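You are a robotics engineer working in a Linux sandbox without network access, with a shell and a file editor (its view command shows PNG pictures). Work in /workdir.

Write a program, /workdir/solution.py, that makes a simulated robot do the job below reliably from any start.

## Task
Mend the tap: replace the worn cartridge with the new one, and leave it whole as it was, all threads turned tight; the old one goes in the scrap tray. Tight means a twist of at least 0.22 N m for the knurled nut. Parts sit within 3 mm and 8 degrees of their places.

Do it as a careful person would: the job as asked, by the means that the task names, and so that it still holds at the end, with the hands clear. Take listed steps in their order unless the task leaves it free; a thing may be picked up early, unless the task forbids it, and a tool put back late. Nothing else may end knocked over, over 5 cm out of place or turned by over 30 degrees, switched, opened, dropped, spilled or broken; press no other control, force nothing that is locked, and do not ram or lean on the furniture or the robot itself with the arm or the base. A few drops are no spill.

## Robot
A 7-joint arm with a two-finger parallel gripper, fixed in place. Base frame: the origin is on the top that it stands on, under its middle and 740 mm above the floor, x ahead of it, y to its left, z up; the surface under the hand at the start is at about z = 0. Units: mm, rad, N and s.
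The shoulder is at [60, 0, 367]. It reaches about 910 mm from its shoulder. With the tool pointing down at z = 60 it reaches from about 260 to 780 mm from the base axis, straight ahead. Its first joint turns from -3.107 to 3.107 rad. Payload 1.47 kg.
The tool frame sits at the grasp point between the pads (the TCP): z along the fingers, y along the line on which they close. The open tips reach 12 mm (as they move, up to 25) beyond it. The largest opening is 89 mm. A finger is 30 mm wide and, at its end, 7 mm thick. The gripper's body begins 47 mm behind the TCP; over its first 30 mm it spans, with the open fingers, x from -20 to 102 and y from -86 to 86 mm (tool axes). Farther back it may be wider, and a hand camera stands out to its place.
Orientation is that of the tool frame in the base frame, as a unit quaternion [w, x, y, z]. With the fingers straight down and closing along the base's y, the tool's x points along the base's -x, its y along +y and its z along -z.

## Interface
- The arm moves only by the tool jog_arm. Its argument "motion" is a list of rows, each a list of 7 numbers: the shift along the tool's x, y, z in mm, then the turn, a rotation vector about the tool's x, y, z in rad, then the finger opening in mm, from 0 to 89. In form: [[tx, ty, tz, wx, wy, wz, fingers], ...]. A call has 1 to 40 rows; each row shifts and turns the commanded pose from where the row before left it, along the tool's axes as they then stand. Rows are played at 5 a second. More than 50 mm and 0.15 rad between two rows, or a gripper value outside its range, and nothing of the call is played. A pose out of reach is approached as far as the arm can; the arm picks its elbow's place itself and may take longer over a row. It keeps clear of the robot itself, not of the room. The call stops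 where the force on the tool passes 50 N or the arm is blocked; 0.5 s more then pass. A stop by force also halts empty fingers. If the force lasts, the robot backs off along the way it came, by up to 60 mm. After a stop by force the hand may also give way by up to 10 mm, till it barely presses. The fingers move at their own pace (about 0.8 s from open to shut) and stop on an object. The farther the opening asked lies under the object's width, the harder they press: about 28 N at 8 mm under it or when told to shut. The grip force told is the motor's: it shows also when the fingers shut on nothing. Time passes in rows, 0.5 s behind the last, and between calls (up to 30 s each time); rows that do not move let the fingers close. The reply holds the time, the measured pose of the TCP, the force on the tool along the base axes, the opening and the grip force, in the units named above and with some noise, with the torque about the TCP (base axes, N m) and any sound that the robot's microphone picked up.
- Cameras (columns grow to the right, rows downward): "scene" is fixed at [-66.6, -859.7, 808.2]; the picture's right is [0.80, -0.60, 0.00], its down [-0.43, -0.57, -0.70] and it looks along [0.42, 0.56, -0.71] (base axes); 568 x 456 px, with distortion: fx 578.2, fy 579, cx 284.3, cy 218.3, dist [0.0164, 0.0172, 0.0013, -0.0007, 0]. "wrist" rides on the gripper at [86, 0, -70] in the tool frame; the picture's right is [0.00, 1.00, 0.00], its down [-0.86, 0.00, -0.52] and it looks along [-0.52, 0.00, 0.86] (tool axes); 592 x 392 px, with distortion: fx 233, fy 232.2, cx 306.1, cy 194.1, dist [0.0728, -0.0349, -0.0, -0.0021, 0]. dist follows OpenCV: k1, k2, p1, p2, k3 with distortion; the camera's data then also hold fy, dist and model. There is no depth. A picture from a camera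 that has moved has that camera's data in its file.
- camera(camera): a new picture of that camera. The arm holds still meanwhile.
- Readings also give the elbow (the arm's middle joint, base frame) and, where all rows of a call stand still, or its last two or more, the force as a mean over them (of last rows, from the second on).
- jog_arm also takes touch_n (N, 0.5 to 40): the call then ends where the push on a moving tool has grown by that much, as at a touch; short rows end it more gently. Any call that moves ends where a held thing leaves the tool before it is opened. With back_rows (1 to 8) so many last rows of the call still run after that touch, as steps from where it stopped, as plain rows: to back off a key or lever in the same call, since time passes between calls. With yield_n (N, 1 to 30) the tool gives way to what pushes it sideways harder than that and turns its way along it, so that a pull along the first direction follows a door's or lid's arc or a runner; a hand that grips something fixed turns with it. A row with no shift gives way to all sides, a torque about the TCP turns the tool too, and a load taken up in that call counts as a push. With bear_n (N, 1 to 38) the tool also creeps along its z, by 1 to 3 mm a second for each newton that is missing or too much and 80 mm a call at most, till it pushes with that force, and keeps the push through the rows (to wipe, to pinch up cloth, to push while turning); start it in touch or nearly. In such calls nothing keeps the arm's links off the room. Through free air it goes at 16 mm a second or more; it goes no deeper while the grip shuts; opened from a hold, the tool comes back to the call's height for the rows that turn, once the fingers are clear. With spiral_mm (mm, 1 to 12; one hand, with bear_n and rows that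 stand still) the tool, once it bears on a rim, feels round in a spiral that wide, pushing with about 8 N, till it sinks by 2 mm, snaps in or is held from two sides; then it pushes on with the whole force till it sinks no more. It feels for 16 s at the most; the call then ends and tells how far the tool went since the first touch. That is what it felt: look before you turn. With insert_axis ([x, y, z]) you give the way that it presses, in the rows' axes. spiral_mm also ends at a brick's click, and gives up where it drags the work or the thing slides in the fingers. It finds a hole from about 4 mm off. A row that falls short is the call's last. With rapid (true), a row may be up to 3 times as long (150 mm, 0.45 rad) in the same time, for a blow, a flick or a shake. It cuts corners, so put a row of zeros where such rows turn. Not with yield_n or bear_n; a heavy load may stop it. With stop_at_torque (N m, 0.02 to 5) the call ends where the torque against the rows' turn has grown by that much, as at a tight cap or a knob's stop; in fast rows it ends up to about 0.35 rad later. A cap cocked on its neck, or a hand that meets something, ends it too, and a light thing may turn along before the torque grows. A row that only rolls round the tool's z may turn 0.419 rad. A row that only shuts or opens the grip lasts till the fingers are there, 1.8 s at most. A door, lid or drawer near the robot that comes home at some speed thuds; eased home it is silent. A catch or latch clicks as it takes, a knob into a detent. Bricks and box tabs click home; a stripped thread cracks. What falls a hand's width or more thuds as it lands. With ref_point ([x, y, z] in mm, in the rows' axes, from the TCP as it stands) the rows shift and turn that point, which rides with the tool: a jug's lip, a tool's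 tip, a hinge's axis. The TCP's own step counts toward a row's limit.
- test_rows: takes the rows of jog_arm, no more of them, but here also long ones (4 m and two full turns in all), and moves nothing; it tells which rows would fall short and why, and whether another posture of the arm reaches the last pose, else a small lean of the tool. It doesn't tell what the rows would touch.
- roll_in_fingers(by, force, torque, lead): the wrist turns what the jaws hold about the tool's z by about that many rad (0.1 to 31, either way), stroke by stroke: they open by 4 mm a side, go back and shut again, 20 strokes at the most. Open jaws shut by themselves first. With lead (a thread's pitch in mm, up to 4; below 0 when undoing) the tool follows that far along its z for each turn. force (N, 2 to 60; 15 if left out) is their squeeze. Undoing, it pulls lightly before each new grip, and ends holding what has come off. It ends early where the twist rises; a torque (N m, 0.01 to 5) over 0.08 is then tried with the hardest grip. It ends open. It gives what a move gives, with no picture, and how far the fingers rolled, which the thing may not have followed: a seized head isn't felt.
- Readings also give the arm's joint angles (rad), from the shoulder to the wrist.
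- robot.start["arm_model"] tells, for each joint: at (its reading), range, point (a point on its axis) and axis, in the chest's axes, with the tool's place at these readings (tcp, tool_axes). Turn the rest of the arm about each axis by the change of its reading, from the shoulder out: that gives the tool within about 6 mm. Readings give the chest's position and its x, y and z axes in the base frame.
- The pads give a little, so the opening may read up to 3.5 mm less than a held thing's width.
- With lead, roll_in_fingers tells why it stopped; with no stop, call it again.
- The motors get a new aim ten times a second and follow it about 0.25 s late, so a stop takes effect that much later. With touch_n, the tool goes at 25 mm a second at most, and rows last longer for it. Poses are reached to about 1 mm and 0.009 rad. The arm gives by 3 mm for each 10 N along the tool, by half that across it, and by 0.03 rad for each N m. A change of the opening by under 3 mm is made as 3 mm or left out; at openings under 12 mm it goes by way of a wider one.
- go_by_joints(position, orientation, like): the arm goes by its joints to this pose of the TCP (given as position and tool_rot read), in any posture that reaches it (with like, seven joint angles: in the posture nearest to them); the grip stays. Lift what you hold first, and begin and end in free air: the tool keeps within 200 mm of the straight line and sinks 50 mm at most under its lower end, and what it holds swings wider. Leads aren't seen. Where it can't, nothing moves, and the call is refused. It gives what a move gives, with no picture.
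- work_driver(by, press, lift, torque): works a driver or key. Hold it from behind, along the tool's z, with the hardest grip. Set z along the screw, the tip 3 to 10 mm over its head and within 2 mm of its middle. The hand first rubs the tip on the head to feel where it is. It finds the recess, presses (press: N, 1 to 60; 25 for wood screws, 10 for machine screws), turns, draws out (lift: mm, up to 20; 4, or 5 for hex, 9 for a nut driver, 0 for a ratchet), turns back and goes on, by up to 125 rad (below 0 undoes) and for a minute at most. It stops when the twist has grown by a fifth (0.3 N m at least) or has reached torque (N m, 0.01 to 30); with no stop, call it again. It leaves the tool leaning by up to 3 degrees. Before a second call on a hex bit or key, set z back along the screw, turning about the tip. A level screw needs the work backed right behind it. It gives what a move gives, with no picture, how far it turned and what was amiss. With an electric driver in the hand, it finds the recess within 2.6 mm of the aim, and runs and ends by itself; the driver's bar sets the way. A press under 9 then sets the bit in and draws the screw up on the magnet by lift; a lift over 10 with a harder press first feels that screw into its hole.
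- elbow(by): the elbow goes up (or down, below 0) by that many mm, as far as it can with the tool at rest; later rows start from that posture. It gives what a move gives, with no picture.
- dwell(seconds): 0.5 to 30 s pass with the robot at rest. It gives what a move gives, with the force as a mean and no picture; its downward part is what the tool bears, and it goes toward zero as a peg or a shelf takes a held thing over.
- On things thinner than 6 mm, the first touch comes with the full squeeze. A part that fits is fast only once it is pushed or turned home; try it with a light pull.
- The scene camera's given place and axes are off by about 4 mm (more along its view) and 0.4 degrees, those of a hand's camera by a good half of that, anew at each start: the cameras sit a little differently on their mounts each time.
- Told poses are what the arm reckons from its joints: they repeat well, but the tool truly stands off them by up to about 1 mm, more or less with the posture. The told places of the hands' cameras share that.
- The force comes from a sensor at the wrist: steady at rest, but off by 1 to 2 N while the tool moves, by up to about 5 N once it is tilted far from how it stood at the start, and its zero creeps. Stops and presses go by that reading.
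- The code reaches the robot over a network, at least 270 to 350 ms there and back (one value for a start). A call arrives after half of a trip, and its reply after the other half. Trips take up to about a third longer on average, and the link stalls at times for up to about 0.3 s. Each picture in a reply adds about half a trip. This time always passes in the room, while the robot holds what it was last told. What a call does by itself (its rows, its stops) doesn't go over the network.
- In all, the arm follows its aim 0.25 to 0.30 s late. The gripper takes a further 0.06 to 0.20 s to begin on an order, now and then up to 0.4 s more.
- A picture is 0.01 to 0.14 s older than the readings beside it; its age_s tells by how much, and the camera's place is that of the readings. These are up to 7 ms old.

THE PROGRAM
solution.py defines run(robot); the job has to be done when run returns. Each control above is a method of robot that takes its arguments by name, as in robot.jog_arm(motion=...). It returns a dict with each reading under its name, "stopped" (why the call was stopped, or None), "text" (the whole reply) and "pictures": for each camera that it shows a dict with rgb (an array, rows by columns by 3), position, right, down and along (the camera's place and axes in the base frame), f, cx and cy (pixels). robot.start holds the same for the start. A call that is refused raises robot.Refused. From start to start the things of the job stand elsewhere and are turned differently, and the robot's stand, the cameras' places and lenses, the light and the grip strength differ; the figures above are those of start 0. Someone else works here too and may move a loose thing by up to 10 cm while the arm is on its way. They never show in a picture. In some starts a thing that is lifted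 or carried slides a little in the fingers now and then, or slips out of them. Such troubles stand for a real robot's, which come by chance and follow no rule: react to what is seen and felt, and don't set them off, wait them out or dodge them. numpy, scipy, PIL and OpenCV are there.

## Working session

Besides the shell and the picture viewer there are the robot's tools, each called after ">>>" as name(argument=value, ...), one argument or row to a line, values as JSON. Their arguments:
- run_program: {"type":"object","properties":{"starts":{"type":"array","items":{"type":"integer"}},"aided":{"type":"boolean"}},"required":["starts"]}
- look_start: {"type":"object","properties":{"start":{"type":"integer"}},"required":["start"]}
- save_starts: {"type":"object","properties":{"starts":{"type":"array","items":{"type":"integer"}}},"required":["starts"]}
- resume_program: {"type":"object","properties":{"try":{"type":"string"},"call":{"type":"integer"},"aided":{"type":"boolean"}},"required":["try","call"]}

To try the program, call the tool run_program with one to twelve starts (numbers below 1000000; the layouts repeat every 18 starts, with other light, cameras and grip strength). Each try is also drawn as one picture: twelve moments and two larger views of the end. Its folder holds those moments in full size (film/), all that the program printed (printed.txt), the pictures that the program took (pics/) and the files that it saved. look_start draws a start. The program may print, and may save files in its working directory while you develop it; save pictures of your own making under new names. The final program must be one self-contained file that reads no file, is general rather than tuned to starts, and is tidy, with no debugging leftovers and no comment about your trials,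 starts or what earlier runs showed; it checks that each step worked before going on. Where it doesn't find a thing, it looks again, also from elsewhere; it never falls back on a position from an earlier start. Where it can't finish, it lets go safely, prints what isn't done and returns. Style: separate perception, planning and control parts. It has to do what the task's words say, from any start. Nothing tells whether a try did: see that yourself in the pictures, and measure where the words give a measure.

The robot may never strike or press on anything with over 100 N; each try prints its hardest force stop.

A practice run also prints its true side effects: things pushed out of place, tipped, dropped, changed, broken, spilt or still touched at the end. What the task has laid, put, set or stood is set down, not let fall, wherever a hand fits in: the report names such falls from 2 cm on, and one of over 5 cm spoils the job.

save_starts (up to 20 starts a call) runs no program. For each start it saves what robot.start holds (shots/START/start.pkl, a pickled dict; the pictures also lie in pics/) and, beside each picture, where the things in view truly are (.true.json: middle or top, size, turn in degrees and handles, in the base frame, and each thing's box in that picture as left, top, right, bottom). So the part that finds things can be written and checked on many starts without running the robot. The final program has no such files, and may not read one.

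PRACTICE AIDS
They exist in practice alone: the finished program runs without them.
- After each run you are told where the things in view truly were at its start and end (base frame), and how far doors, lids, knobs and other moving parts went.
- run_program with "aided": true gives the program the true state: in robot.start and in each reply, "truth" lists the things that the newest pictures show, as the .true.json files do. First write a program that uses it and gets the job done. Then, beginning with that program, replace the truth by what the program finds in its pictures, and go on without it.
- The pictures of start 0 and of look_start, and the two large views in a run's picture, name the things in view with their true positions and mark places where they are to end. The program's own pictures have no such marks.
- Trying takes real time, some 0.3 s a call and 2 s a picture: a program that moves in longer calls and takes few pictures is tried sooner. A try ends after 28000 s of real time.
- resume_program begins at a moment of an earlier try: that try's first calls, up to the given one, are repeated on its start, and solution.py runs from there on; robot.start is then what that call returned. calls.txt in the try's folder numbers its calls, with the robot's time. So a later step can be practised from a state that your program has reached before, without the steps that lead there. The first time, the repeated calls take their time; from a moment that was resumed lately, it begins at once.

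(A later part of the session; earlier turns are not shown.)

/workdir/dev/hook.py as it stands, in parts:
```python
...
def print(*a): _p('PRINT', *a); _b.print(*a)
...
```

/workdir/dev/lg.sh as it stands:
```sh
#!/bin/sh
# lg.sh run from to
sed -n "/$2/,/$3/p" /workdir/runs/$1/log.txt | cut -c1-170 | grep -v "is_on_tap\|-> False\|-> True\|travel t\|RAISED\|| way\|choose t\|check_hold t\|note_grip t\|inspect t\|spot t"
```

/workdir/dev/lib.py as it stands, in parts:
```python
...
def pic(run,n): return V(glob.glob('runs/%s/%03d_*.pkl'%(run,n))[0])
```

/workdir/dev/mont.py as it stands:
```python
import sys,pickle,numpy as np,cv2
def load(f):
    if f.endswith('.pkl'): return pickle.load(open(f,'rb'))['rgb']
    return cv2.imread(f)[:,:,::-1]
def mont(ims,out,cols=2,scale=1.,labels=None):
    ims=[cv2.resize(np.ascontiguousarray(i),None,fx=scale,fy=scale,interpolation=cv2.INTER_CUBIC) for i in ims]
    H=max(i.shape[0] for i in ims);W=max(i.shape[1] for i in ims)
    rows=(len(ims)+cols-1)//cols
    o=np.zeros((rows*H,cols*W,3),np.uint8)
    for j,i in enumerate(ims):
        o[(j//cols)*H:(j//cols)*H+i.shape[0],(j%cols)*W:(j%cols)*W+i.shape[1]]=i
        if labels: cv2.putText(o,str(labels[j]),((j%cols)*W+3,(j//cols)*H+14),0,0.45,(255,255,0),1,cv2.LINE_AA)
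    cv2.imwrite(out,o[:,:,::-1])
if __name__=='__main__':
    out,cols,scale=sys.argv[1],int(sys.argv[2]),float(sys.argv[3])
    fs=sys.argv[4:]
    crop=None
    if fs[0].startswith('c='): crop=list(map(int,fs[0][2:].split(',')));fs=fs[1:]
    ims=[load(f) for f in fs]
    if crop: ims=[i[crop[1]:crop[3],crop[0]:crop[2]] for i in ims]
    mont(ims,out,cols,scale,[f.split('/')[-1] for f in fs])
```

```bash
cd /workdir; awk '/fit_nut/{f=1} f{print; n++} n>34{exit}' runs/034_start207/log.txt | cut -c1-200; echo ====; awk '/press_on t=.* handle/{f=1} f{print; n++} n>75{exit}' runs/034_start214/log.txt | cut -c1-170 | grep -v "RAISED\|is_on\|-> False"
```

```text
  fit_nut t=443
    put_on t=443 knurled nut
      take_loose t=443 knurled nut
        take_standing t=443 knurled nut
          choose t=443 
            -> [200.7 302.9  26.5] y60 p-0 r0.1
          travel t=449 [200.7 302.9 150. ] y60 p-0 r0.1
          | #32 fit knurled nut sup 0.91 moved [ 0.4 -0.4  0. ] tilt 0.0 err [0.5 0.2 0. ] 170deg tilt 0
          | #33 fit knurled nut sup 0.84 moved [ 0.  -0.2 -0. ] tilt 0.0 err [ 0.4  0.1 -0. ] 170deg tilt 0
          | #34 fit knurled nut sup 0.83 moved [-0.3 -0.4 -0. ] tilt 0.0 err [-0.1  0.2 -0. ] 170deg tilt 0
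          note_grip t=464 knurled nut [200.8 302.   -0. ] y75 p0 r-0.2
            | #35 fit knurled nut sup 0.78 moved [-0.2 -0.2 -0. ] tilt 0.0 err [-0.9  0.7 -0. ] 171deg tilt 0
            | #35 fit knurled nut sup 0.78 moved [-0.1 -0.3 -0.3] tilt 0.4 err [-1.2  0.7 -0.3] 171deg tilt 0
            held [ -0.   -0.  -26.7] y15 p0 r2.9 gap 46.5
          -> True
      travel t=471 [300.6 -17.4 181.7] y-0 p-0 r-0.1
        | way 279,-153,42 262,-149,42 246,-145,42 230,-140,42 216,-134,42 201,-127,48 188,-120,48 175,-112,48 163,-104,48 152,-95,48 141,-85,48 131,-75,48 122,-65,48 114,-55,48 107,-44,48 101,-33,48 9
        ROLL 0.789 [45.9, -72.0, 655.1]
      check_hold t=479
        | #36 slide knurled nut sup 0.69 moved [0.5 0.1 0.7] tilt 1.7 err [-0.5  0.6 -0.2] 170deg tilt 0
      | stop: stopped in row 4: the force on the tool passed its limit at 55 N (the  [260.6  21.3  95.4] [-2.6  2.6  3. ] 46.5
      RAISED Trouble the arm was stopped in row 4: the force on the tool passed its limit at 55 N (the readings are from after the stop)
    RAISED Trouble the arm was stopped in row 4: the force on the tool passed its limit at 55 N (the readings are from after the stop)
PRINT Mishap: the arm was stopped in row 4: the force on the tool passed its limit at 55 N (the readings are from after the stop).
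  recover t=482 
    lift_clear t=482
    park t=487
      choose t=487 
        -> [199.5 302.5  26. ] y2 p-1 r1.1
      travel t=487 [199.5 302.5  68. ] y2 p-1 r1.1
        | way 55,0,120 59,-11,120 64,-22,120 70,-33,108 76,-44,84 84,-54,72 92,-65,48 101,-75,48 111,-84,48 121,-94,48 132,-102,48 144,-111,48 157,-118,48 170,-125,48 184,-132,42 199,-137,42 214,-142,
      spot t=499 handle   120
        | #37 find handle (120, 0.0) sup 0.00 None 
        | #37 find handle (120, 4.0) sup 0.00 None 
        | #37 find handle (120, 21.4) sup 0.00 None 
====
  press_on t=643 handle
    put_on t=643 handle
      take_loose t=643 handle
        take_standing t=643 handle
          choose t=643 
            -> [342.8  82.6  29.5] y15 p-0 r0.0
          travel t=646 [342.8  82.6 150. ] y15 p-0 r0.0
          | #49 fit handle sup 0.72 moved [ 0.3 -0.4 -0. ] tilt 0.0 err [ 0.6 -0.  -0. ] 0deg tilt 0
          | #50 fit handle sup 0.84 moved [-0.2  0.1  0. ] tilt 0.0 err [ 0.4  0.1 -0. ] 0deg tilt 0
          | #51 fit handle sup 0.79 moved [-0.2 -0.4  0. ] tilt 0.0 err [ 0.1 -0.3 -0. ] 0deg tilt 0
          note_grip t=657 handle [342.7  81.9   0. ] y-165 p0 r-3.1
            | #52 fit handle sup 0.75 moved [-0.4 -0.3  0. ] tilt 0.0 err [-0.3 -0.2 -0. ] 1deg tilt 0
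            | #52 fit handle sup 0.76 moved [0.5 0.2 0.2] tilt 0.6 err [ 0.2 -0.2  0.2] 1deg tilt 0
            held [ -0.3  -0.  -29.5] y-179 p0 r-0.0 gap 39.6
          -> True
      travel t=663 [442.6 -17.7 184.5] y-46 p0 r0.8
        | way 135,0,42 129,-1,42 123,-1,54 116,-1,66 110,-1,66 104,-1,66 97,-1,66 91,0,66 87,0,96 84,0,126 70,0,141 56,0,156 28,0,156 0,0,156 0,0,154
        | stop: stopped in row 14: the held thing left the tool [441.1 -16.4 186.8] [0.  0.7 0.6] 32.0
PRINT Mishap: the handle slipped out of the fingers.
  recover t=669 
    fallen_onto_tap t=673 handle [441.1 -16.4 186.8] y-46 p0 r0.8
      | #53 fit handle sup 0.23 moved [-0.4 -0.6 -1.6] tilt 5.1 err [127.2  -8.  124.5] 8deg tilt 177
      | #53 fit handle sup 0.17 moved [-1.1 -2.3 -2.8] tilt 2.5 err [127.8  -9.7 137.9] 6deg tilt 177
      | #53 fit handle sup 0.12 moved [-1.5 -2.8  1.6] tilt 6.8 err [127.8 -10.3 154.3] 11deg tilt 177
    search t=673 handle
      travel t=676 [441.1 -16.4 200. ] y-2 p-0 r0.0
      | #54 find handle (200, 0.0) sup 0.44 [397.7 -49.5   0. ] err [  44.4 -127.3    1.2] 144deg tilt 177
      | #54 strays [[381.0, 96.0], [361.0, -244.0], [457.0, 72.0]] TRUE [343.0, 102.0, 14.0]
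      inspect t=679 handle 
        travel t=679 [374.7  82.  110. ] y-115 p-0 r2.3
        travel t=685 [395.5  99.9 110. ] y17 p-0 r0.0
        travel t=692 [368.3 103.5 110. ] y148 p-0 r-2.3
        | #55 body handle [381.1  95.6   0. ] sup 0.20 tilt 29 TRUE (177, array([  8.7, -11.2,  12.7]))
      inspect t=698 handle 
        travel t=698 [ 360.4 -229.4  158. ] y93 p-0 r-2.3
        travel t=707 [ 372.7 -253.9  266. ] y-39 p-0 r0.0
        travel t=714 [ 346.3 -246.8  302. ] y-171 p-0 r2.3
        | #58 body handle [ 361.1 -244.4    0. ] sup 0.12 tilt 110 TRUE (177, array([  46. , -313.5,   77.3]))
      inspect t=720 handle 
        travel t=720 [386.2 -59.1 146. ] y-140 p-0 r2.3
        travel t=728 [393.2 -63.8 140. ] y-107 p-0 r1.7
        travel t=732 [389.4 -36.9 182. ] y123 p-0 r-2.3
        | #61 body handle [397.7 -49.5   0. ] sup 0.41 tilt 55 TRUE (177, array([  80.1, -165.3,   47.4]))
      travel t=741 [441.1 -16.4 200. ] y-129 p-0 r2.2
      | #64 find handle (200, 0.0) sup 0.23 [ 618.5 -111.9   -0. ] err [-11.  322.3   0.6] -11deg tilt 177
      | #64 strays [[321.0, 140.0], [361.0, 80.0]] TRUE [343.0, 102.0, 14.0]
      inspect t=754 handle 
        travel t=754 [317.6 125.  110. ] y-104 p-0 r2.3
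        travel t=759 [334.3 146.7 110. ] y28 p-0 r0.0
        travel t=765 [307.  144.8 110. ] y160 p-0 r-2.3
        | #65 body handle [321.1 139.6   0. ] sup 0.72 tilt 178 TRUE (177, array([-15.8,  21.6,  -1.7]))
  press_on t=772 handle
    put_on t=772 handle
      take_loose t=772 handle
        take_awkward t=772 handle
          choose t=772 
            -> [336.2 123.6  30.6] y0 p30 r0.4
          travel t=778 [400.8 123.6 143.4] y0 p30 r0.3
          | stop: stopped in row 9: TOUCH [341.1 124.2  39.7] [-0.2  0.8  2.9] 55.1
PRINT Mishap: the handle was not reached.
  recover t=793 
    search t=800 handle
      travel t=802 [326.9 124.1 200. ] y25 p-0 r0.0
      | #68 find handle (200, 0.0) sup 0.21 [464.6 -41.1   0. ] err [  44.6 -154.1    1.8] 142deg tilt 177
      | #68 strays [[323.0, 120.0]] TRUE [343.0, 102.0, 14.0]
      inspect t=804 handle 
        travel t=804 [318.5 105.8 110. ] y-107 p-0 r2.3
        travel t=811 [336.6 126.3 110. ] y25 p-0 r0.0
        travel t=818 [309.2 126.1 110. ] y156 p-0 r-2.3
```

```bash
cd /workdir; dev/lg.sh 034_start204 "fit_cartridge t=" XXX | grep -v "fit new\|fit dome\|fit knu"; grep -B6 "limit" runs/034_start212/log.txt | cut -c1-150
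```

```text
  fit_cartridge t=411
    put_on t=411 new cartridge
      take_loose t=411 new cartridge
        see_lug t=411
            ROLL 0.866 [-13.9, -269.0, 469.9]
            | #24 find new cartridge (130, 0.0) sup 0.82 [405.3  -4.2  -0. ] err [-1.   2.6  0. ] -147deg tilt 0
          | #24 lug 0.80 err [-1.   2.6  0. ] 1deg tilt 0
        take_standing t=425 new cartridge
            -> [400.8  -8.4  60.9] y-137 p20 r2.4
            ROLL 1.452 [59.0, -11.9, 663.9]
            held [ 14.8   0.4 -59.3] y-74 p-5 r-1.9 gap 23.5
      park t=451
          -> [380.4 -44.7  60.8] y-137 p20 r2.3
          ROLL 0.925 [135.1, -2.1, 655.0]
        set_down t=458 [380.4 -44.7  60.8] y-137 p20 r2.3
          | stop: stopped in row 16: TOUCH [381.3 -44.9  60.8] [ 0.5 -0.4  0.7] 23.5
          | stop: stopped in row 3: TOUCH [381.2 -44.9  60.8] [ 0.5 -0.6  0.9] 23.5
            | #30 slide new cartridge sup 0.65 moved [-0.1 -0.1 -0.1] tilt 1.9 err [-0.5  0.5  1.2] 1deg tilt 0
      take_loose t=472 new cartridge
        see_lug t=472
            | #31 find new cartridge (130, 0.0) sup 0.67 [385.1 -39.2   0. ] err [-0.4  1.5  0. ] -147deg tilt 0
          | #31 lug 0.93 err [-0.4  1.5  0. ] -1deg tilt 0
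        take_standing t=479 new cartridge
            -> [385.1 -39.2  62. ] y-139 p-0 r2.3
            held [ -0.1   0.2 -62.1] y-75 p0 r-1.8 gap 23.5
        | stop: stopped in row 6: the held thing left the tool [376.4  20.7 179. ] [0.3 0.1 0. ] 16.5
PRINT Mishap: the new cartridge slipped out of the fingers.
  recover t=508 
    fallen_onto_tap t=512 new cartridge [376.4  20.7 179. ] y-132 p-0 r2.4
    search t=512 new cartridge
      | #36 find new cartridge (200, 0.0) sup 0.21 [293.3 -31.4   0. ] err [15.1 -5.3 17.9] -133deg tilt 90
      | #36 strays [[304.0, -35.0]] TRUE [277.0, -26.0, 15.0]
          ROLL -1.513 [25.9, -144.1, 624.9]
        | #37 body new cartridge [304.4 -35.3   0. ] sup 0.62 tilt 89 TRUE (90, array([0.3, 0.8, 1.1]))
  fit_cartridge t=540
    put_on t=540 new cartridge
      take_loose t=540 new cartridge
        take_awkward t=540 new cartridge
            -> [288.4 -36.7  34. ] y-46 p-0 r0.6
        park t=569
            -> [ 345.6 -100.3   34.8] y-76 p-1 r1.0
            | stop: stopped in row 5: the held thing left the tool [334.6 -84.9  77.1] [0.9 0.1 0. ] 25.5
PRINT Mishap: the new cartridge slipped out of the fingers.
  recover t=576 
    fallen_onto_tap t=581 new cartridge [334.6 -84.9  77.1] y-69 p0 r0.9
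    search t=581 new cartridge
      | #40 find new cartridge (200, 0.0) sup 0.24 [328.3 -52.8  -0. ] err [13.1 -6.9 18. ] -120deg tilt 90
      | #40 strays [[327.0, -57.0]] TRUE [317.0, -41.0, 15.0]
        | #41 body new cartridge [326.6 -56.9   0. ] sup 0.67 tilt 90 TRUE (90, array([1.3, 0.9, 1.5]))
  fit_cartridge t=605
    put_on t=605 new cartridge
      take_loose t=605 new cartridge
        take_awkward t=605 new cartridge
            -> [326.3 -54.   34.5] y-60 p-0 r0.8
        park t=632
            -> [ 345.9 -100.8   34.1] y-60 p0 r0.7
          set_down t=640 [ 345.9 -100.8   34.1] y-60 p0 r0.7
            | stop: stopped in row 15: TOUCH [ 346.6 -101.2   34.3] [ 0.3 -0.3 -0.1] 32.8
            | stop: stopped in row 2: TOUCH [ 346.6 -101.4   34.3] [ 0.4 -0.5  0.4] 32.8
        search t=651 new cartridge
          | #45 find new cartridge (200, 0.0) sup 0.31 [ 347.9 -100.7    0. ] err [14.1 -7.7 18. ] -120deg tilt 90
          | #45 strays [[347.0, -104.0]] TRUE [337.0, -87.0, 15.0]
            | #46 body new cartridge [ 346.8 -103.6    0. ] sup 0.63 tilt 90 TRUE (90, array([0.9, 0.4, 1.4]))
        take_awkward t=676 new cartridge
            -> [341.6 -92.7  32. ] y121 p30 r-2.4
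            ROLL -0.918 [-3.8, -18.2, 657.0]
        park t=702
            -> [182.4 584.5  26. ] y78 p-60 r-0.0
            ROLL 2.3 [286.1, 155.0, 484.1]
            | #49 find worn cartridge (120, 0.0) sup 0.00 None 
            | #49 find worn cartridge (120, 4.0) sup 0.00 None 
            | #49 find worn cartridge (120, 21.4) sup 0.00 None 
          set_down t=737 [182.4 584.5  26. ] y78 p-60 r-0.0
        search t=753 new cartridge
          | #50 find new cartridge (200, 0.0) sup 0.74 [186.3 600.    0. ] err [-0.5 -0.8  0. ] -117deg tilt 0
            | #51 body new cartridge [186.3 600.    0. ] sup 0.62 tilt 1 TRUE (0, array([ 1.7, -1.1,  0.7]))
        see_lug t=778
            | #54 find new cartridge (130, 0.0) sup 0.60 [186.2 600.4   0. ] err [-0.2 -0.5  0. ] -117deg tilt 0
          | #54 lug 0.81 err [-0.2 -0.5  0. ] 1deg tilt 0
        take_standing t=787 new cartridge
            -> [186.2 600.4  62. ] y-167 p-0 r-2.0
            held [ -0.5  -0.1 -62.7] y-75 p-0 r-1.8 gap 23.5
        | stop: stopped in row 8: the held thing left the tool [220.7 538.6 104.6] [ 0.4 -0.1  0.1] 16.8
PRINT Mishap: the new cartridge slipped out of the fingers.
  recover t=820 
    fallen_onto_tap t=824 new cartridge [220.7 538.6 104.6] y147 p-0 r-1.3
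    search t=824 new cartridge
      | #59 find new cartridge (200, 0.0) sup 0.71 [211.  565.8  -0. ] err [ 0.3 -0.4 -0. ] -72deg tilt 0
        | #60 body new cartridge [211.  565.8  -0. ] sup 0.61 tilt 0 TRUE (0, array([ 0.8, -1.1,  1.1]))
  fit_cartridge t=849
    put_on t=849 new cartridge
      take_loose t=849 new cartridge
        see_lug t=849
            | #63 find new cartridge (130, 0.0) sup 0.65 [211.  566.1  -0. ] err [ 0.7 -0.3 -0. ] -72deg tilt 0
          | #63 lug 0.64 err [ 0.7 -0.3 -0. ] 0deg tilt 0
        take_standing t=860 new cartridge
            -> [211.  566.1  62. ] y57 p-0 r0.3
            held [ -0.4   0.1 -62.4] y15 p0 r2.9 gap 23.5
        | #68 slide new cartridge sup 0.62 moved [1.4 0.3 1.9] tilt 0.2 err [0.1 0.8 1.3] -0deg tilt 0
        | #69 slide new cartridge sup 0.57 moved [-0.1 -0.2 -0. ] tilt 0.2 err [-0.5  0.5  1.8] 0deg tilt 0
      sink t=900 new cartridge
        | stop: stopped in row 11: TOUCH [326.6 199.9 162.1] [ 0.3 -0.2  0.3] 23.5
          | #70 slide new cartridge sup 0.65 moved [-0.4 -0.2 -2.2] tilt 1.3 err [-0.8  0.3 -0.7] 0deg tilt 0
        feel_round t=903
          | stop: stopped in row 5: it sank and bears again, or is held from two sides [326.1 198.8 134.1] [0.  1.3 1.7] 23.5
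          | #71 slide new cartridge sup 0.35 moved [-1.1 -0.1 -1.6] tilt 1.3 err [-1.7 -0.3 -2.3] 0deg tilt 0
        -> [327.1 198.9  69.9] y-179 p-1 r-2.5
  fit_nut t=920
    put_on t=920 knurled nut
      take_loose t=920 knurled nut
        take_standing t=920 knurled nut
            -> [ 25.7 340.8  26.5] y90 p-0 r0.1
            held [ -0.4   0.1 -26.9] y-0 p-0 r-3.1 gap 46.8
        ROLL -1.874 [158.0, -134.1, 613.9]
        | #76 slide knurled nut sup 0.58 moved [-0.3  0.  -0.3] tilt 0.6 err [-2.1  0.5 -2.6] 174deg tilt 0
        | #77 slide knurled nut sup 0.67 moved [-0.2 -0.  -0.1] tilt 0.2 err [-0.9  0.5 -1.7] 174deg tilt 1
      sink t=958 knurled nut
        | stop: stopped in row 20: TOUCH [324.9 199.4 123.1] [0.1 0.2 0.5] 46.8
          | #78 slide knurled nut sup 0.42 moved [-0.3  0.  -0.4] tilt 0.5 err [-1.6  0.8 -1. ] 175deg tilt 0
        -> [325.4 199.2  96.2] y180 p0 r-2.5
    | stop: the twist at the wrist rose to the torque asked for [325.1 199.7 121.8] [0.1 0.5 0.2] 68.3
    height_on_tap t=1060 knurled nut
      -> np.float64(0.44126206416882496
  press_on t=1062 dome cover
    put_on t=1062 dome cover
      take_loose t=1062 dome cover
        take_standing t=1062 dome cover
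            -> [125.2 399.1  27. ] y75 p-0 r0.1
            held [ -0.3   0.2 -27.4] y-74 p0 r-1.8 gap 52.9
        ROLL -1.981 [140.0, -108.0, 631.8]
        | #84 slide dome cover sup 0.71 moved [ 0.1 -0.   0.1] tilt 0.5 err [-0.5  1.1 -1.4] 150deg tilt 0
        | #85 slide dome cover sup 0.71 moved [ 0.3 -0.   0.3] tilt 0.3 err [ 0.1  0.8 -0.1] 150deg tilt 0
      sink t=1104 dome cover
        | stop: stopped in row 30: TOUCH [325.5 199.6 117.9] [-0.7 -0.8  2.7] 52.9
          | #86 slide dome cover sup 0.71 moved [ 0.2 -0.   0.1] tilt 0.2 err [-0.3  0.6 -0.1] 150deg tilt 0
        -> [326.  199.4  90.5] y105 p0 r-1.2
    | stop: stopped in row 7: TOUCH [325.5 200.1 143.8] [ 0.8 -0.1  1.1] 28.3
    press t=1121 24
      | stop: stopped in row 5: the force on the tool passed its limit at 50 N (the  [326.3 201.3 142.9] [ 0.7 -0.2  0.3] 28.3
      | heard: snap
    height_on_tap t=1127 dome cover
      -> np.float64(-1.8040887690627727
  press_on t=1127 handle
    put_on t=1127 handle
      take_loose t=1127 handle
        take_standing t=1127 handle
            -> [185.4 300.6  29.5] y-177 p-0 r-2.0
          | #88 fit handle sup 0.51 moved [ 0.2 -2.  -0. ] tilt 0.0 err [ 0.   1.4 -0. ] 1deg tilt 0
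          | #89 fit handle sup 0.66 moved [ 0.1  0.6 -0. ] tilt 0.0 err [-0.2  0.9 -0. ] 1deg tilt 0
          | #90 fit handle sup 0.70 moved [-0.4 -0.   0. ] tilt 0.0 err [ 0.2  0.9 -0. ] 1deg tilt 0
            | #91 fit handle sup 0.66 moved [ 0.   0.2 -0. ] tilt 0.0 err [ 0.2  0.9 -0. ] 1deg tilt 0
            | #91 fit handle sup 0.79 moved [ 2.  -0.4 -1.4] tilt 0.9 err [-1.7  1.3 -1.4] 0deg tilt 0
            held [ -0.4  -0.3 -29.1] y-0 p0 r-3.1 gap 39.5
        | #92 slide handle sup 0.69 moved [ -6.9  -0.2 -15. ] tilt 21.1 err [-5.1  0.5  9.2] 0deg tilt 21
PRINT Mishap: the handle has tilted in the fingers.
  recover t=1155 
    lift_clear t=1155
    park t=1158
        -> [194.5 279.5  44.5] y-179 p-20 r-2.0
        ROLL -2.85 [75.1, 123.9, 637.0]
        | #93 find worn cartridge (120, 0.0) sup 0.08 [283.2 459.2   1.2] err [-9.3 -7.8  0.4] 174deg tilt 0
        | #93 find worn cartridge (120, 4.0) sup 0.02 [282.1 463.4   4.4] err [ -7.4 -12.    3.1] 174deg tilt 0
        | #93 find worn cartridge (120, 21.4) sup 0.00 [268.3 442.4  21.4] err [12.   8.5 14.2] 174deg tilt 0
      set_down t=1167 [194.5 279.5  44.5] y-179 p-20 r-2.0
        | stop: stopped in row 17: TOUCH [195.1 279.8  44.1] [ 0.8 -0.1  0.5] 40.0
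        | stop: stopped in row 3: TOUCH [195.2 279.7  43.9] [ 0.4 -0.4  0.6] 40.0
          | #94 slide handle sup 0.65 moved [1.3 0.1 1.4] tilt 1.0 err [-0.1  1.5 -0.2] 0deg tilt 1
  press_on t=1182 handle
    put_on t=1182 handle
      take_loose t=1182 handle
        take_standing t=1182 handle
            -> [185.6 279.9  29.5] y-179 p-0 r-2.0
          | #95 fit handle sup 0.56 moved [ 1.6 -0.5  0. ] tilt 0.0 err [0.3 1.6 0. ] 0deg tilt 0
          | #96 fit handle sup 0.70 moved [ 0.1 -0.2 -0. ] tilt 0.0 err [0.2 1.8 0. ] -0deg tilt 0
          | #97 fit handle sup 0.72 moved [-0.4  0.1  0. ] tilt 0.0 err [ 0.6  1.7 -0. ] 1deg tilt 0
            | #98 fit handle sup 0.65 moved [-0.2  0.1  0. ] tilt 0.0 err [0.8 0.6 0. ] 0deg tilt 0
            | #98 fit handle sup 0.76 moved [ 2.9 -0.1 -2. ] tilt 0.7 err [-2.1  0.8 -2. ] 0deg tilt 0
            held [  0.4  -0.1 -29.8] y-0 p-0 r-3.1 gap 39.5
        | #99 slide handle sup 0.71 moved [0.3 0.1 0.1] tilt 0.8 err [-2.1  1.2 -2.4] -0deg tilt 0
        | #100 slide handle sup 0.78 moved [0.5 0.2 0.3] tilt 0.6 err [-1.   0.9 -2.1] -0deg tilt 0
      sink t=1214 handle
        | stop: stopped in row 24: TOUCH [325.2 199.5 153.4] [-0.7  0.   1.3] 39.5
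          | #101 slide handle sup 0.62 moved [0.5 0.1 0.2] tilt 0.5 err [-1.5  1.3 -2.2] -0deg tilt 1
        -> [324.6 199.5 123.6] y-179 p-0 r-2.5
    | stop: stopped in row 10: TOUCH [326.1 199.8 175.9] [0.1 0.  0.8] 13.7
    press t=1231 24
      | heard: snap
    height_on_tap t=1239 handle
      | #102 fit handle sup 0.62 moved [-0.   0.  -1.1] tilt 0.0 err [-0.1 -0.2 -1.1] 1deg tilt 0
      -> np.float64(-1.0815238539828442
  let_go t=1239
PRINT The tap is mended.
        | stop: stopped in row 7: TOUCH [442.7 -17.5 152.7] [-0.5 -0.6  1.3] 39.6
        check_hold t=770
          | #66 slide handle sup 0.68 moved [-0.6  0.  -0.3] tilt 0.0 err [ 0.   0.5 -0.6] -0deg tilt 0
        -> [443.8 -18.9 124.8] y136 p0 r-2.4
    | stop: stopped in row 10: TOUCH [442.7 -17.9 176.9] [ 0.3 -0.7  0.5] 14.0
    press t=780 24
      | stop: stopped in row 4: the force on the tool passed its limit at 50 N (the  [444.5 -16.4 175.4] [-2.2  0.8  3.5] 10.0
```

```bash
cd /workdir; for r in 205 206 213 212; do echo "== $r"; awk '/fit_cartridge/{f=1} /fit_nut/{f=0} /press_on t=.* handle/{f=1} f' runs/034_start$r/log.txt | grep "lug \|slide\|wiggle\|feel_round\|fit handle\|-> \[.*y" | sed 's/^ *//' | cut -c1-130 | grep -v "see_lug"; done; python3 - <<'E'
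exec(open('dev/lib.py').read())
v=pic('034_start207',36); print(v.hand.p, np.degrees([v.hand.yaw,v.hand.pitch,v.hand.tilt]))
E
grep -n "" runs/034_start207/calls.txt | sed -n 1,3p
```

```text
== 205
| #24 lug 0.74 err [-0.3 -0.2  0. ] 0deg tilt 0
-> [424.5  52.2  62. ] y-53 p-0 r1.1
| #29 slide new cartridge sup 0.63 moved [ 3.3 -0.5 -0.4] tilt 0.3 err [-0.4 -0.5 -0.7] -0deg tilt 0
| #30 slide new cartridge sup 0.56 moved [0.1 0.1 0.1] tilt 4.6 err [-3.2 -0.4 -0.5] 0deg tilt 5
| #31 slide new cartridge sup 0.51 moved [-1.6 -0.  -1.7] tilt 4.2 err [-4.  -0.2 -2.5] -1deg tilt 11
feel_round t=414
| #32 slide new cartridge sup 0.46 moved [1.9 0.  4. ] tilt 3.5 err [-2.2 -0.5 -1.2] -8deg tilt 11
feel_round t=431
| #33 slide new cartridge sup 0.37 moved [ 0.4 -0.3  1.9] tilt 3.1 err [-1.6 -0.5  0.4] -10deg tilt 4
wiggle t=442 0.096
| #34 slide new cartridge sup 0.46 moved [-1.9  0.2 -1. ] tilt 4.5 err [-3.7 -0.3 -0.5] -10deg tilt 4
wiggle t=447 -0.192
| #35 slide new cartridge sup 0.40 moved [-1.5  0.2 -1.2] tilt 4.8 err [-4.9  0.1 -2.8] -10deg tilt 2
-> [440.6 -18.1  70.6] y129 p0 r-2.3
-> [342.7 122.4  29.5] y-46 p-0 r1.2
| #58 fit handle sup 0.59 moved [-0.4 -0.3  0. ] tilt 0.0 err [ 0.2 -0.4 -0. ] -1deg tilt 0
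| #59 fit handle sup 0.59 moved [-0.2  0.1 -0. ] tilt 0.0 err [-0.1 -0.5  0. ] -1deg tilt 0
| #60 fit handle sup 0.70 moved [ 0.3  0.1 -0. ] tilt 0.0 err [ 0.  -0.2 -0. ] -1deg tilt 0
| #61 fit handle sup 0.62 moved [-0. -0. -0.] tilt 0.0 err [ 0.  0. -0.] 0deg tilt 0
| #61 fit handle sup 0.69 moved [-0.7  0.7 -1.1] tilt 0.7 err [-1.   0.  -1.1] 0deg tilt 0
| #62 slide handle sup 0.70 moved [1.1 0.  0.9] tilt 0.9 err [ 0.4 -0.6 -0.7] 1deg tilt 0
| #63 slide handle sup 0.66 moved [0.4 0.  0.3] tilt 0.5 err [-0.6 -0.6 -1.3] 1deg tilt 0
| #64 slide handle sup 0.72 moved [1.5 0.1 1.1] tilt 0.5 err [ 0.6 -0.3 -1. ] -1deg tilt 1
wiggle t=759 0.06
| #65 slide handle sup 0.70 moved [0.3 0.1 2.5] tilt 4.3 err [ 0.8 -0.2 -2.1] 1deg tilt 7
wiggle t=764 -0.12
| #66 slide handle sup 0.56 moved [0.6 0.1 0.5] tilt 4.6 err [ 1.4  0.  -4.2] -1deg tilt 10
wiggle t=770 0.18
| #67 slide handle sup 0.57 moved [ 0.1 -0.1  0.1] tilt 4.7 err [ 0.6  0.3 -4.4] 2deg tilt 10
wiggle t=776 -0.24
| #68 slide handle sup 0.76 moved [-1.6 -0.1 -0.3] tilt 0.7 err [ 0.7  0.2 -0.8] -1deg tilt 2
wiggle t=784 0.3
| #69 slide handle sup 0.70 moved [-0.1 -0.1  0.4] tilt 1.5 err [ 0.4 -0.8 -0.9] 1deg tilt 0
-> [442.9 -18.6 124.2] y145 p1 r-2.6
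| #70 fit handle sup 0.54 moved [ 0.   0.  -0.2] tilt 0.0 err [ 0.   0.5 -0.2] 0deg tilt 0
== 206
| #24 lug 0.67 err [0.5 0.  0. ] -1deg tilt 0
-> [706.4  94.   61.9] y-44 p-7 r0.9
| #29 slide new cartridge sup 0.68 moved [ 1.7 -0.1  2.4] tilt 0.7 err [ 0.1  0.1 -0.3] -1deg tilt 0
| #30 slide new cartridge sup 0.68 moved [ 0.  0. -0.] tilt 0.9 err [-0.7  0.1 -0.4] -1deg tilt 0
| #31 slide new cartridge sup 0.40 moved [-0.6 -0.2 -0.9] tilt 0.6 err [-0.8 -0.3 -0.9] -1deg tilt 0
wiggle t=435 0.096
| #32 slide new cartridge sup 0.46 moved [-0.7 -0.  -0.5] tilt 1.0 err [-1.  -0.  -0.7] 0deg tilt 0
wiggle t=440 -0.192
| #33 slide new cartridge sup 0.49 moved [-1.4 -0.3 -1.7] tilt 1.0 err [-1.9 -0.2 -1.8] -0deg tilt 0
-> [550.6 274.9  72.4] y-95 p0 r2.2
-> [549.9 136.4  29.5] y23 p-0 r-0.1
| #50 fit handle sup 0.89 moved [-0.7 -0.4 -0. ] tilt 0.0 err [-0.4  0.5 -0. ] -1deg tilt 0
| #51 fit handle sup 0.80 moved [-0.1  0.   0. ] tilt 0.0 err [-0.4  0.6 -0. ] -0deg tilt 0
| #52 fit handle sup 0.57 moved [ 0.2 -0.2  0. ] tilt 0.0 err [-0.4  0.3 -0. ] -1deg tilt 0
| #53 fit handle sup 0.55 moved [-0.2  0.  -0. ] tilt 0.0 err [-0.6  0.5 -0. ] 1deg tilt 0
| #53 fit handle sup 0.62 moved [-0.6 -0.3 -0.4] tilt 0.2 err [-1.2  0.6 -0.4] 1deg tilt 0
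| #54 slide handle sup 0.70 moved [ 0.1 -0.1  0.2] tilt 0.2 err [-0.2  0.3 -0.2] -1deg tilt 0
| #55 slide handle sup 0.74 moved [ 0.7 -0.2  0.7] tilt 0.2 err [-0.3  0.6  0.3] 2deg tilt 0
| #56 slide handle sup 0.72 moved [ 0.7 -0.1  0.8] tilt 0.3 err [-0.2  0.7 -0.3] -1deg tilt 0
-> [550.1 275.2 123.3] y-95 p0 r2.2
| #57 fit handle sup 0.74 moved [-0.  -0.   0.2] tilt 0.0 err [-0.3  0.4  0.2] -0deg tilt 0
== 213
| #24 lug 1.16 err [-0.8 -1.   0. ] 2deg tilt 0
-> [176.2 297.3  62. ] y89 p-0 r-0.4
| #29 slide new cartridge sup 0.71 moved [0.2 0.  0.2] tilt 0.2 err [ 0.4 -1.1 -0.1] 2deg tilt 0
| #30 slide new cartridge sup 0.68 moved [0.3 0.  0.2] tilt 0.4 err [ 0.1 -0.5  0.1] 2deg tilt 0
| #31 slide new cartridge sup 0.50 moved [-0.4 -0.2 -0.5] tilt 0.2 err [-0.6 -0.9 -0.5] 2deg tilt 0
-> [324.7 499.9  72.2] y180 p-0 r-2.1
-> [464.6 479.7  29.5] y-0 p-0 r0.9
| #54 fit handle sup 0.74 moved [ 0.  -0.3 -0. ] tilt 0.0 err [-0.9 -0.7 -0. ] -0deg tilt 0
| #55 fit handle sup 0.82 moved [ 0.1  0.3 -0. ] tilt 0.0 err [-0.8 -0.4  0. ] -0deg tilt 0
| #56 fit handle sup 0.71 moved [-0.4 -0.1  0. ] tilt 0.0 err [-1.1 -0.5 -0. ] -1deg tilt 0
| #57 fit handle sup 0.68 moved [-0.4 -0.1  0. ] tilt 0.0 err [-1.6 -0.6 -0. ] -1deg tilt 0
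| #57 fit handle sup 0.72 moved [ 1.6 -0.1  1.1] tilt 0.4 err [ 0.  -0.6  1.1] -1deg tilt 0
| #58 slide handle sup 0.76 moved [0.2 0.  0.1] tilt 0.5 err [ 0.4 -0.4  0.7] -1deg tilt 0
| #59 slide handle sup 0.82 moved [ 0.1 -0.   0. ] tilt 0.5 err [-0.  -0.4  0.6] -1deg tilt 0
| #60 slide handle sup 0.78 moved [0.2 0.  0.1] tilt 0.5 err [ 0.4 -1.3  0.9] -1deg tilt 0
wiggle t=719 0.06
| #61 slide handle sup 0.81 moved [ 0.3 -0.   0.2] tilt 0.5 err [ 0.6 -0.2  0.7] 0deg tilt 0
wiggle t=724 -0.12
| #62 slide handle sup 0.70 moved [ 0.2 -0.   0.1] tilt 0.7 err [ 0.6 -1.1  1.2] -1deg tilt 0
-> [324.2 499.6 123. ] y176 p0 r-2.0
| #63 fit handle sup 0.76 moved [0.  0.  0.4] tilt 0.0 err [-0.6 -1.5  0.4] -1deg tilt 0
== 212
| #24 lug 1.39 err [ 0.1 -0.2  0. ] -0deg tilt 0
-> [ 276.7 -157.5   62. ] y-105 p-0 r1.2
| #29 slide new cartridge sup 0.66 moved [0.5 0.3 0.9] tilt 0.9 err [-0.5  0.2  0.2] -0deg tilt 1
| #30 slide new cartridge sup 0.68 moved [1.2 0.3 1.9] tilt 0.5 err [ 0.8 -0.   0.6] -0deg tilt 0
| #31 slide new cartridge sup 0.40 moved [-0.8 -0.2 -1. ] tilt 0.5 err [ 0.  -0.2  0.5] -0deg tilt 0
wiggle t=437 0.096
| #32 slide new cartridge sup 0.38 moved [-1.2 -0.3 -1.2] tilt 0.5 err [-0.4 -0.9  0.3] -0deg tilt 0
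-> [443.1 -17.   73. ] y140 p-0 r-2.5
-> [342.5  81.1  29.5] y15 p-0 r0.0
| #49 fit handle sup 0.81 moved [-0.1  1.1  0. ] tilt 0.0 err [ 0.8 -0.2  0. ] 1deg tilt 0
| #50 fit handle sup 0.10 moved [ 0.1 -0.1  0. ] tilt 0.0 err [-97.8 -12.1   0.3] 6deg tilt 0
-> [433.6 120.8  29.5] y12 p-0 r0.1
| #58 fit handle sup 0.84 moved [-0.6  0.5 -0. ] tilt 0.0 err [ 0.   0.5 -0. ] 0deg tilt 0
| #59 fit handle sup 0.80 moved [-0.3 -0.4  0. ] tilt 0.0 err [-0.3  0.2 -0. ] 0deg tilt 0
| #60 fit handle sup 0.80 moved [-0.2  0.   0. ] tilt 0.0 err [-0.5  0.2 -0. ] -1deg tilt 0
| #61 fit handle sup 0.72 moved [-0.4 -0.2  0. ] tilt 0.0 err [-0.1 -0.8  0. ] -1deg tilt 0
| #61 fit handle sup 0.74 moved [-1.4 -0.1 -1.1] tilt 0.1 err [-1.5 -0.6 -1.1] -1deg tilt 0
| #62 slide handle sup 0.68 moved [ 2.  -0.1  1.6] tilt 0.2 err [1.1 0.1 0.3] -2deg tilt 0
| #63 slide handle sup 0.69 moved [-0.5 -0.1 -0.4] tilt 0.4 err [ 0.  -0.8  0.1] -1deg tilt 1
| #64 slide handle sup 0.82 moved [-0.2 -0.  -0. ] tilt 0.4 err [-0.  -0.2  0.6] -0deg tilt 0
wiggle t=761 0.06
| #65 slide handle sup 0.75 moved [-0.4  0.  -0.1] tilt 0.1 err [ 0.4 -0.6 -0. ] -2deg tilt 0
wiggle t=765 -0.12
| #66 slide handle sup 0.68 moved [-0.6  0.  -0.3] tilt 0.0 err [ 0.   0.5 -0.6] -0deg tilt 0
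-> [443.8 -18.9 124.8] y136 p0 r-2.4
| #67 fit handle sup 0.47 moved [ 0.   0.  -0.6] tilt 0.0 err [-0.  -0.2 -0.6] -0deg tilt 0
[242.4  51.5  96.1] [2.29 0.11 0.16]
1:1 0.2 s camera
2:2 2.7 s elbow
3:3 11.7 s jog_arm
```

```bash
cd /workdir && ls && wc -l src/* && cat mk.sh && cat src/a_head.py
```

```text
dev
mk.sh
pics
runs
shots
solution.py
src
start0
  118 src/a_head.py
  150 src/b_view.py
  381 src/c_fit.py
  469 src/d_plan.py
  175 src/e_arm.py
  566 src/f_job.py
 1859 total
#!/bin/sh
cd /workdir; cat src/a_head.py src/b_view.py src/c_fit.py src/d_plan.py src/e_arm.py src/f_job.py "$@" > solution.py; python3 -c "import ast;ast.parse(open('solution.py').read())"; python3 -m pyflakes solution.py 2>/dev/null | head
"""Mend a single-lever tap: swap the worn cartridge for the new one.

Perception finds the tap, the tray and the loose parts, planning chooses places and hand
poses, control moves the arm, and Job strings the steps together and checks each of them.
Lengths are in mm, angles in rad, forces in N, all in the base frame unless said otherwise.
"""
from contextlib import suppress
from dataclasses import dataclass, replace
from functools import cache, cached_property
from itertools import combinations, product

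import cv2
import numpy as np
from scipy import ndimage
from scipy.optimize import least_squares
from scipy.signal import fftconvolve
from scipy.spatial.transform import Rotation

# ======================================================================================
# The things of the job
# ======================================================================================

UP = np.array([0.0, 0.0, 1.0])
BOARD_HALF = np.array([44.6, 139.6])    # along and across the lever
BOARD_TOP = 21.4
SPOUT_YAW = np.radians(120)             # from the lever
SPOUT_LINE = [[0, 0, 52], [170, 0, 122], [190, 0, 112], [197, 0, 92]]
TRAY_HALF = np.array([65.0, 50.0])
TRAY_FLOOR, TRAY_RIM = 4.0, 25.0
THREAD_PITCH = 1.5
NUT_TORQUE = 0.33                       # N m; tight is 0.22 or more
DOT_OFFSET, DOT_HEIGHT = 6.0, 28.2      # the blue and the red dot on the handle
WAIST = 17.0                            # how far from its foot a fallen part is taken
LEANING = 0.25                          # a part that is tilted by more has fallen over


@dataclass(frozen=True)
class Part:
    name: str
    radius: float       # of its foot
    height: float
    width: float        # where the fingers take it
    opening: float      # of the fingers before they take it
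    hold: float         # height of the TCP over its foot when it is held
    home: float         # height of its foot on the whole tap
    entry: float        # height of its foot where it first meets the tap
    rest: float         # height of its foot when it is put on, but not yet pressed or screwed home
    profile: tuple      # radii and heights of the corners of its round body, anticlockwise


HANDLE = Part("handle", 20.0, 32.0, 40.0, 70.0, 29.5, 122.0, 138.0, 123.5,
              ((0, 0), (20, 0), (20, 24), (17, 28), (0, 28)))
DOME = Part("dome cover", 26.5, 28.0, 53.0, 80.0, 27.0, 90.0, 110.0, 91.5,
            ((24.3, 0), (26.8, 0), (26.8, 19.8), (18.7, 28), (12.85, 28), (24.3, 19)))
NUT = Part("knurled nut", 23.0, 16.0, 46.0, 72.0, 26.5, 92.0, 108.0, 96.7,
           ((20.5, 0), (23.5, 0), (23.5, 16), (12.3, 16), (12.3, 11), (20.5, 11)))
WORN = Part("worn cartridge", 16.5, 66.0, 24.0, 50.0, 62.0, 72.0, 102.0, 72.0,
            ((0, 0), (16.5, 0), (16.5, 32), (12, 32), (12, 45), (6, 45), (6, 66), (0, 66)))
NEW = replace(WORN, name="new cartridge")
CARTRIDGES = (WORN, NEW)


def wrap(angle):
    return (angle + np.pi) % (2 * np.pi) - np.pi


def turn_z(angle):
    return Rotation.from_rotvec([0, 0, angle]).as_matrix()


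def turn_y(angle):
    return Rotation.from_rotvec([0, angle, 0]).as_matrix()


@dataclass(frozen=True, eq=False)
class Pose:
    """A frame.

    A part's origin is the middle of its foot, z its axis, and x runs along its lever or lug.
    The hand's origin is the TCP, x points to its camera and z from the fingers to the wrist.
    """
    p: np.ndarray
    R: np.ndarray

    @staticmethod
    def of(x, y, z, yaw=0.0, pitch=0.0):
        return Pose(np.array([x, y, z], float), turn_z(yaw) @ turn_y(pitch))

    @property
    def yaw(self):
        return np.arctan2(-self.R[0, 1], self.R[1, 1])

    @property
    def pitch(self):
        return np.arctan2(-self.R[2, 0], self.R[2, 2])

    @property
    def tilt(self):
        return np.arccos(np.clip(self.R[2, 2], -1, 1))

    def at(self, points):
        return np.asarray(points, float) @ self.R.T + self.p

    def local(self, points):
        return (np.asarray(points, float) - self.p) @ self.R

    def __matmul__(self, other):
        return Pose(self.at(other.p), self.R @ other.R)

    def inverse(self):
        return Pose(-self.p @ self.R, self.R.T)

    def shifted(self, shift):
        return Pose(self.p + shift, self.R)

    def nudged(self, change):
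        """Shifted by change[:3] and turned by change[3:], both in its own axes."""
        return self @ Pose(np.asarray(change[:3], float), Rotation.from_rotvec(change[3:]).as_matrix())
```

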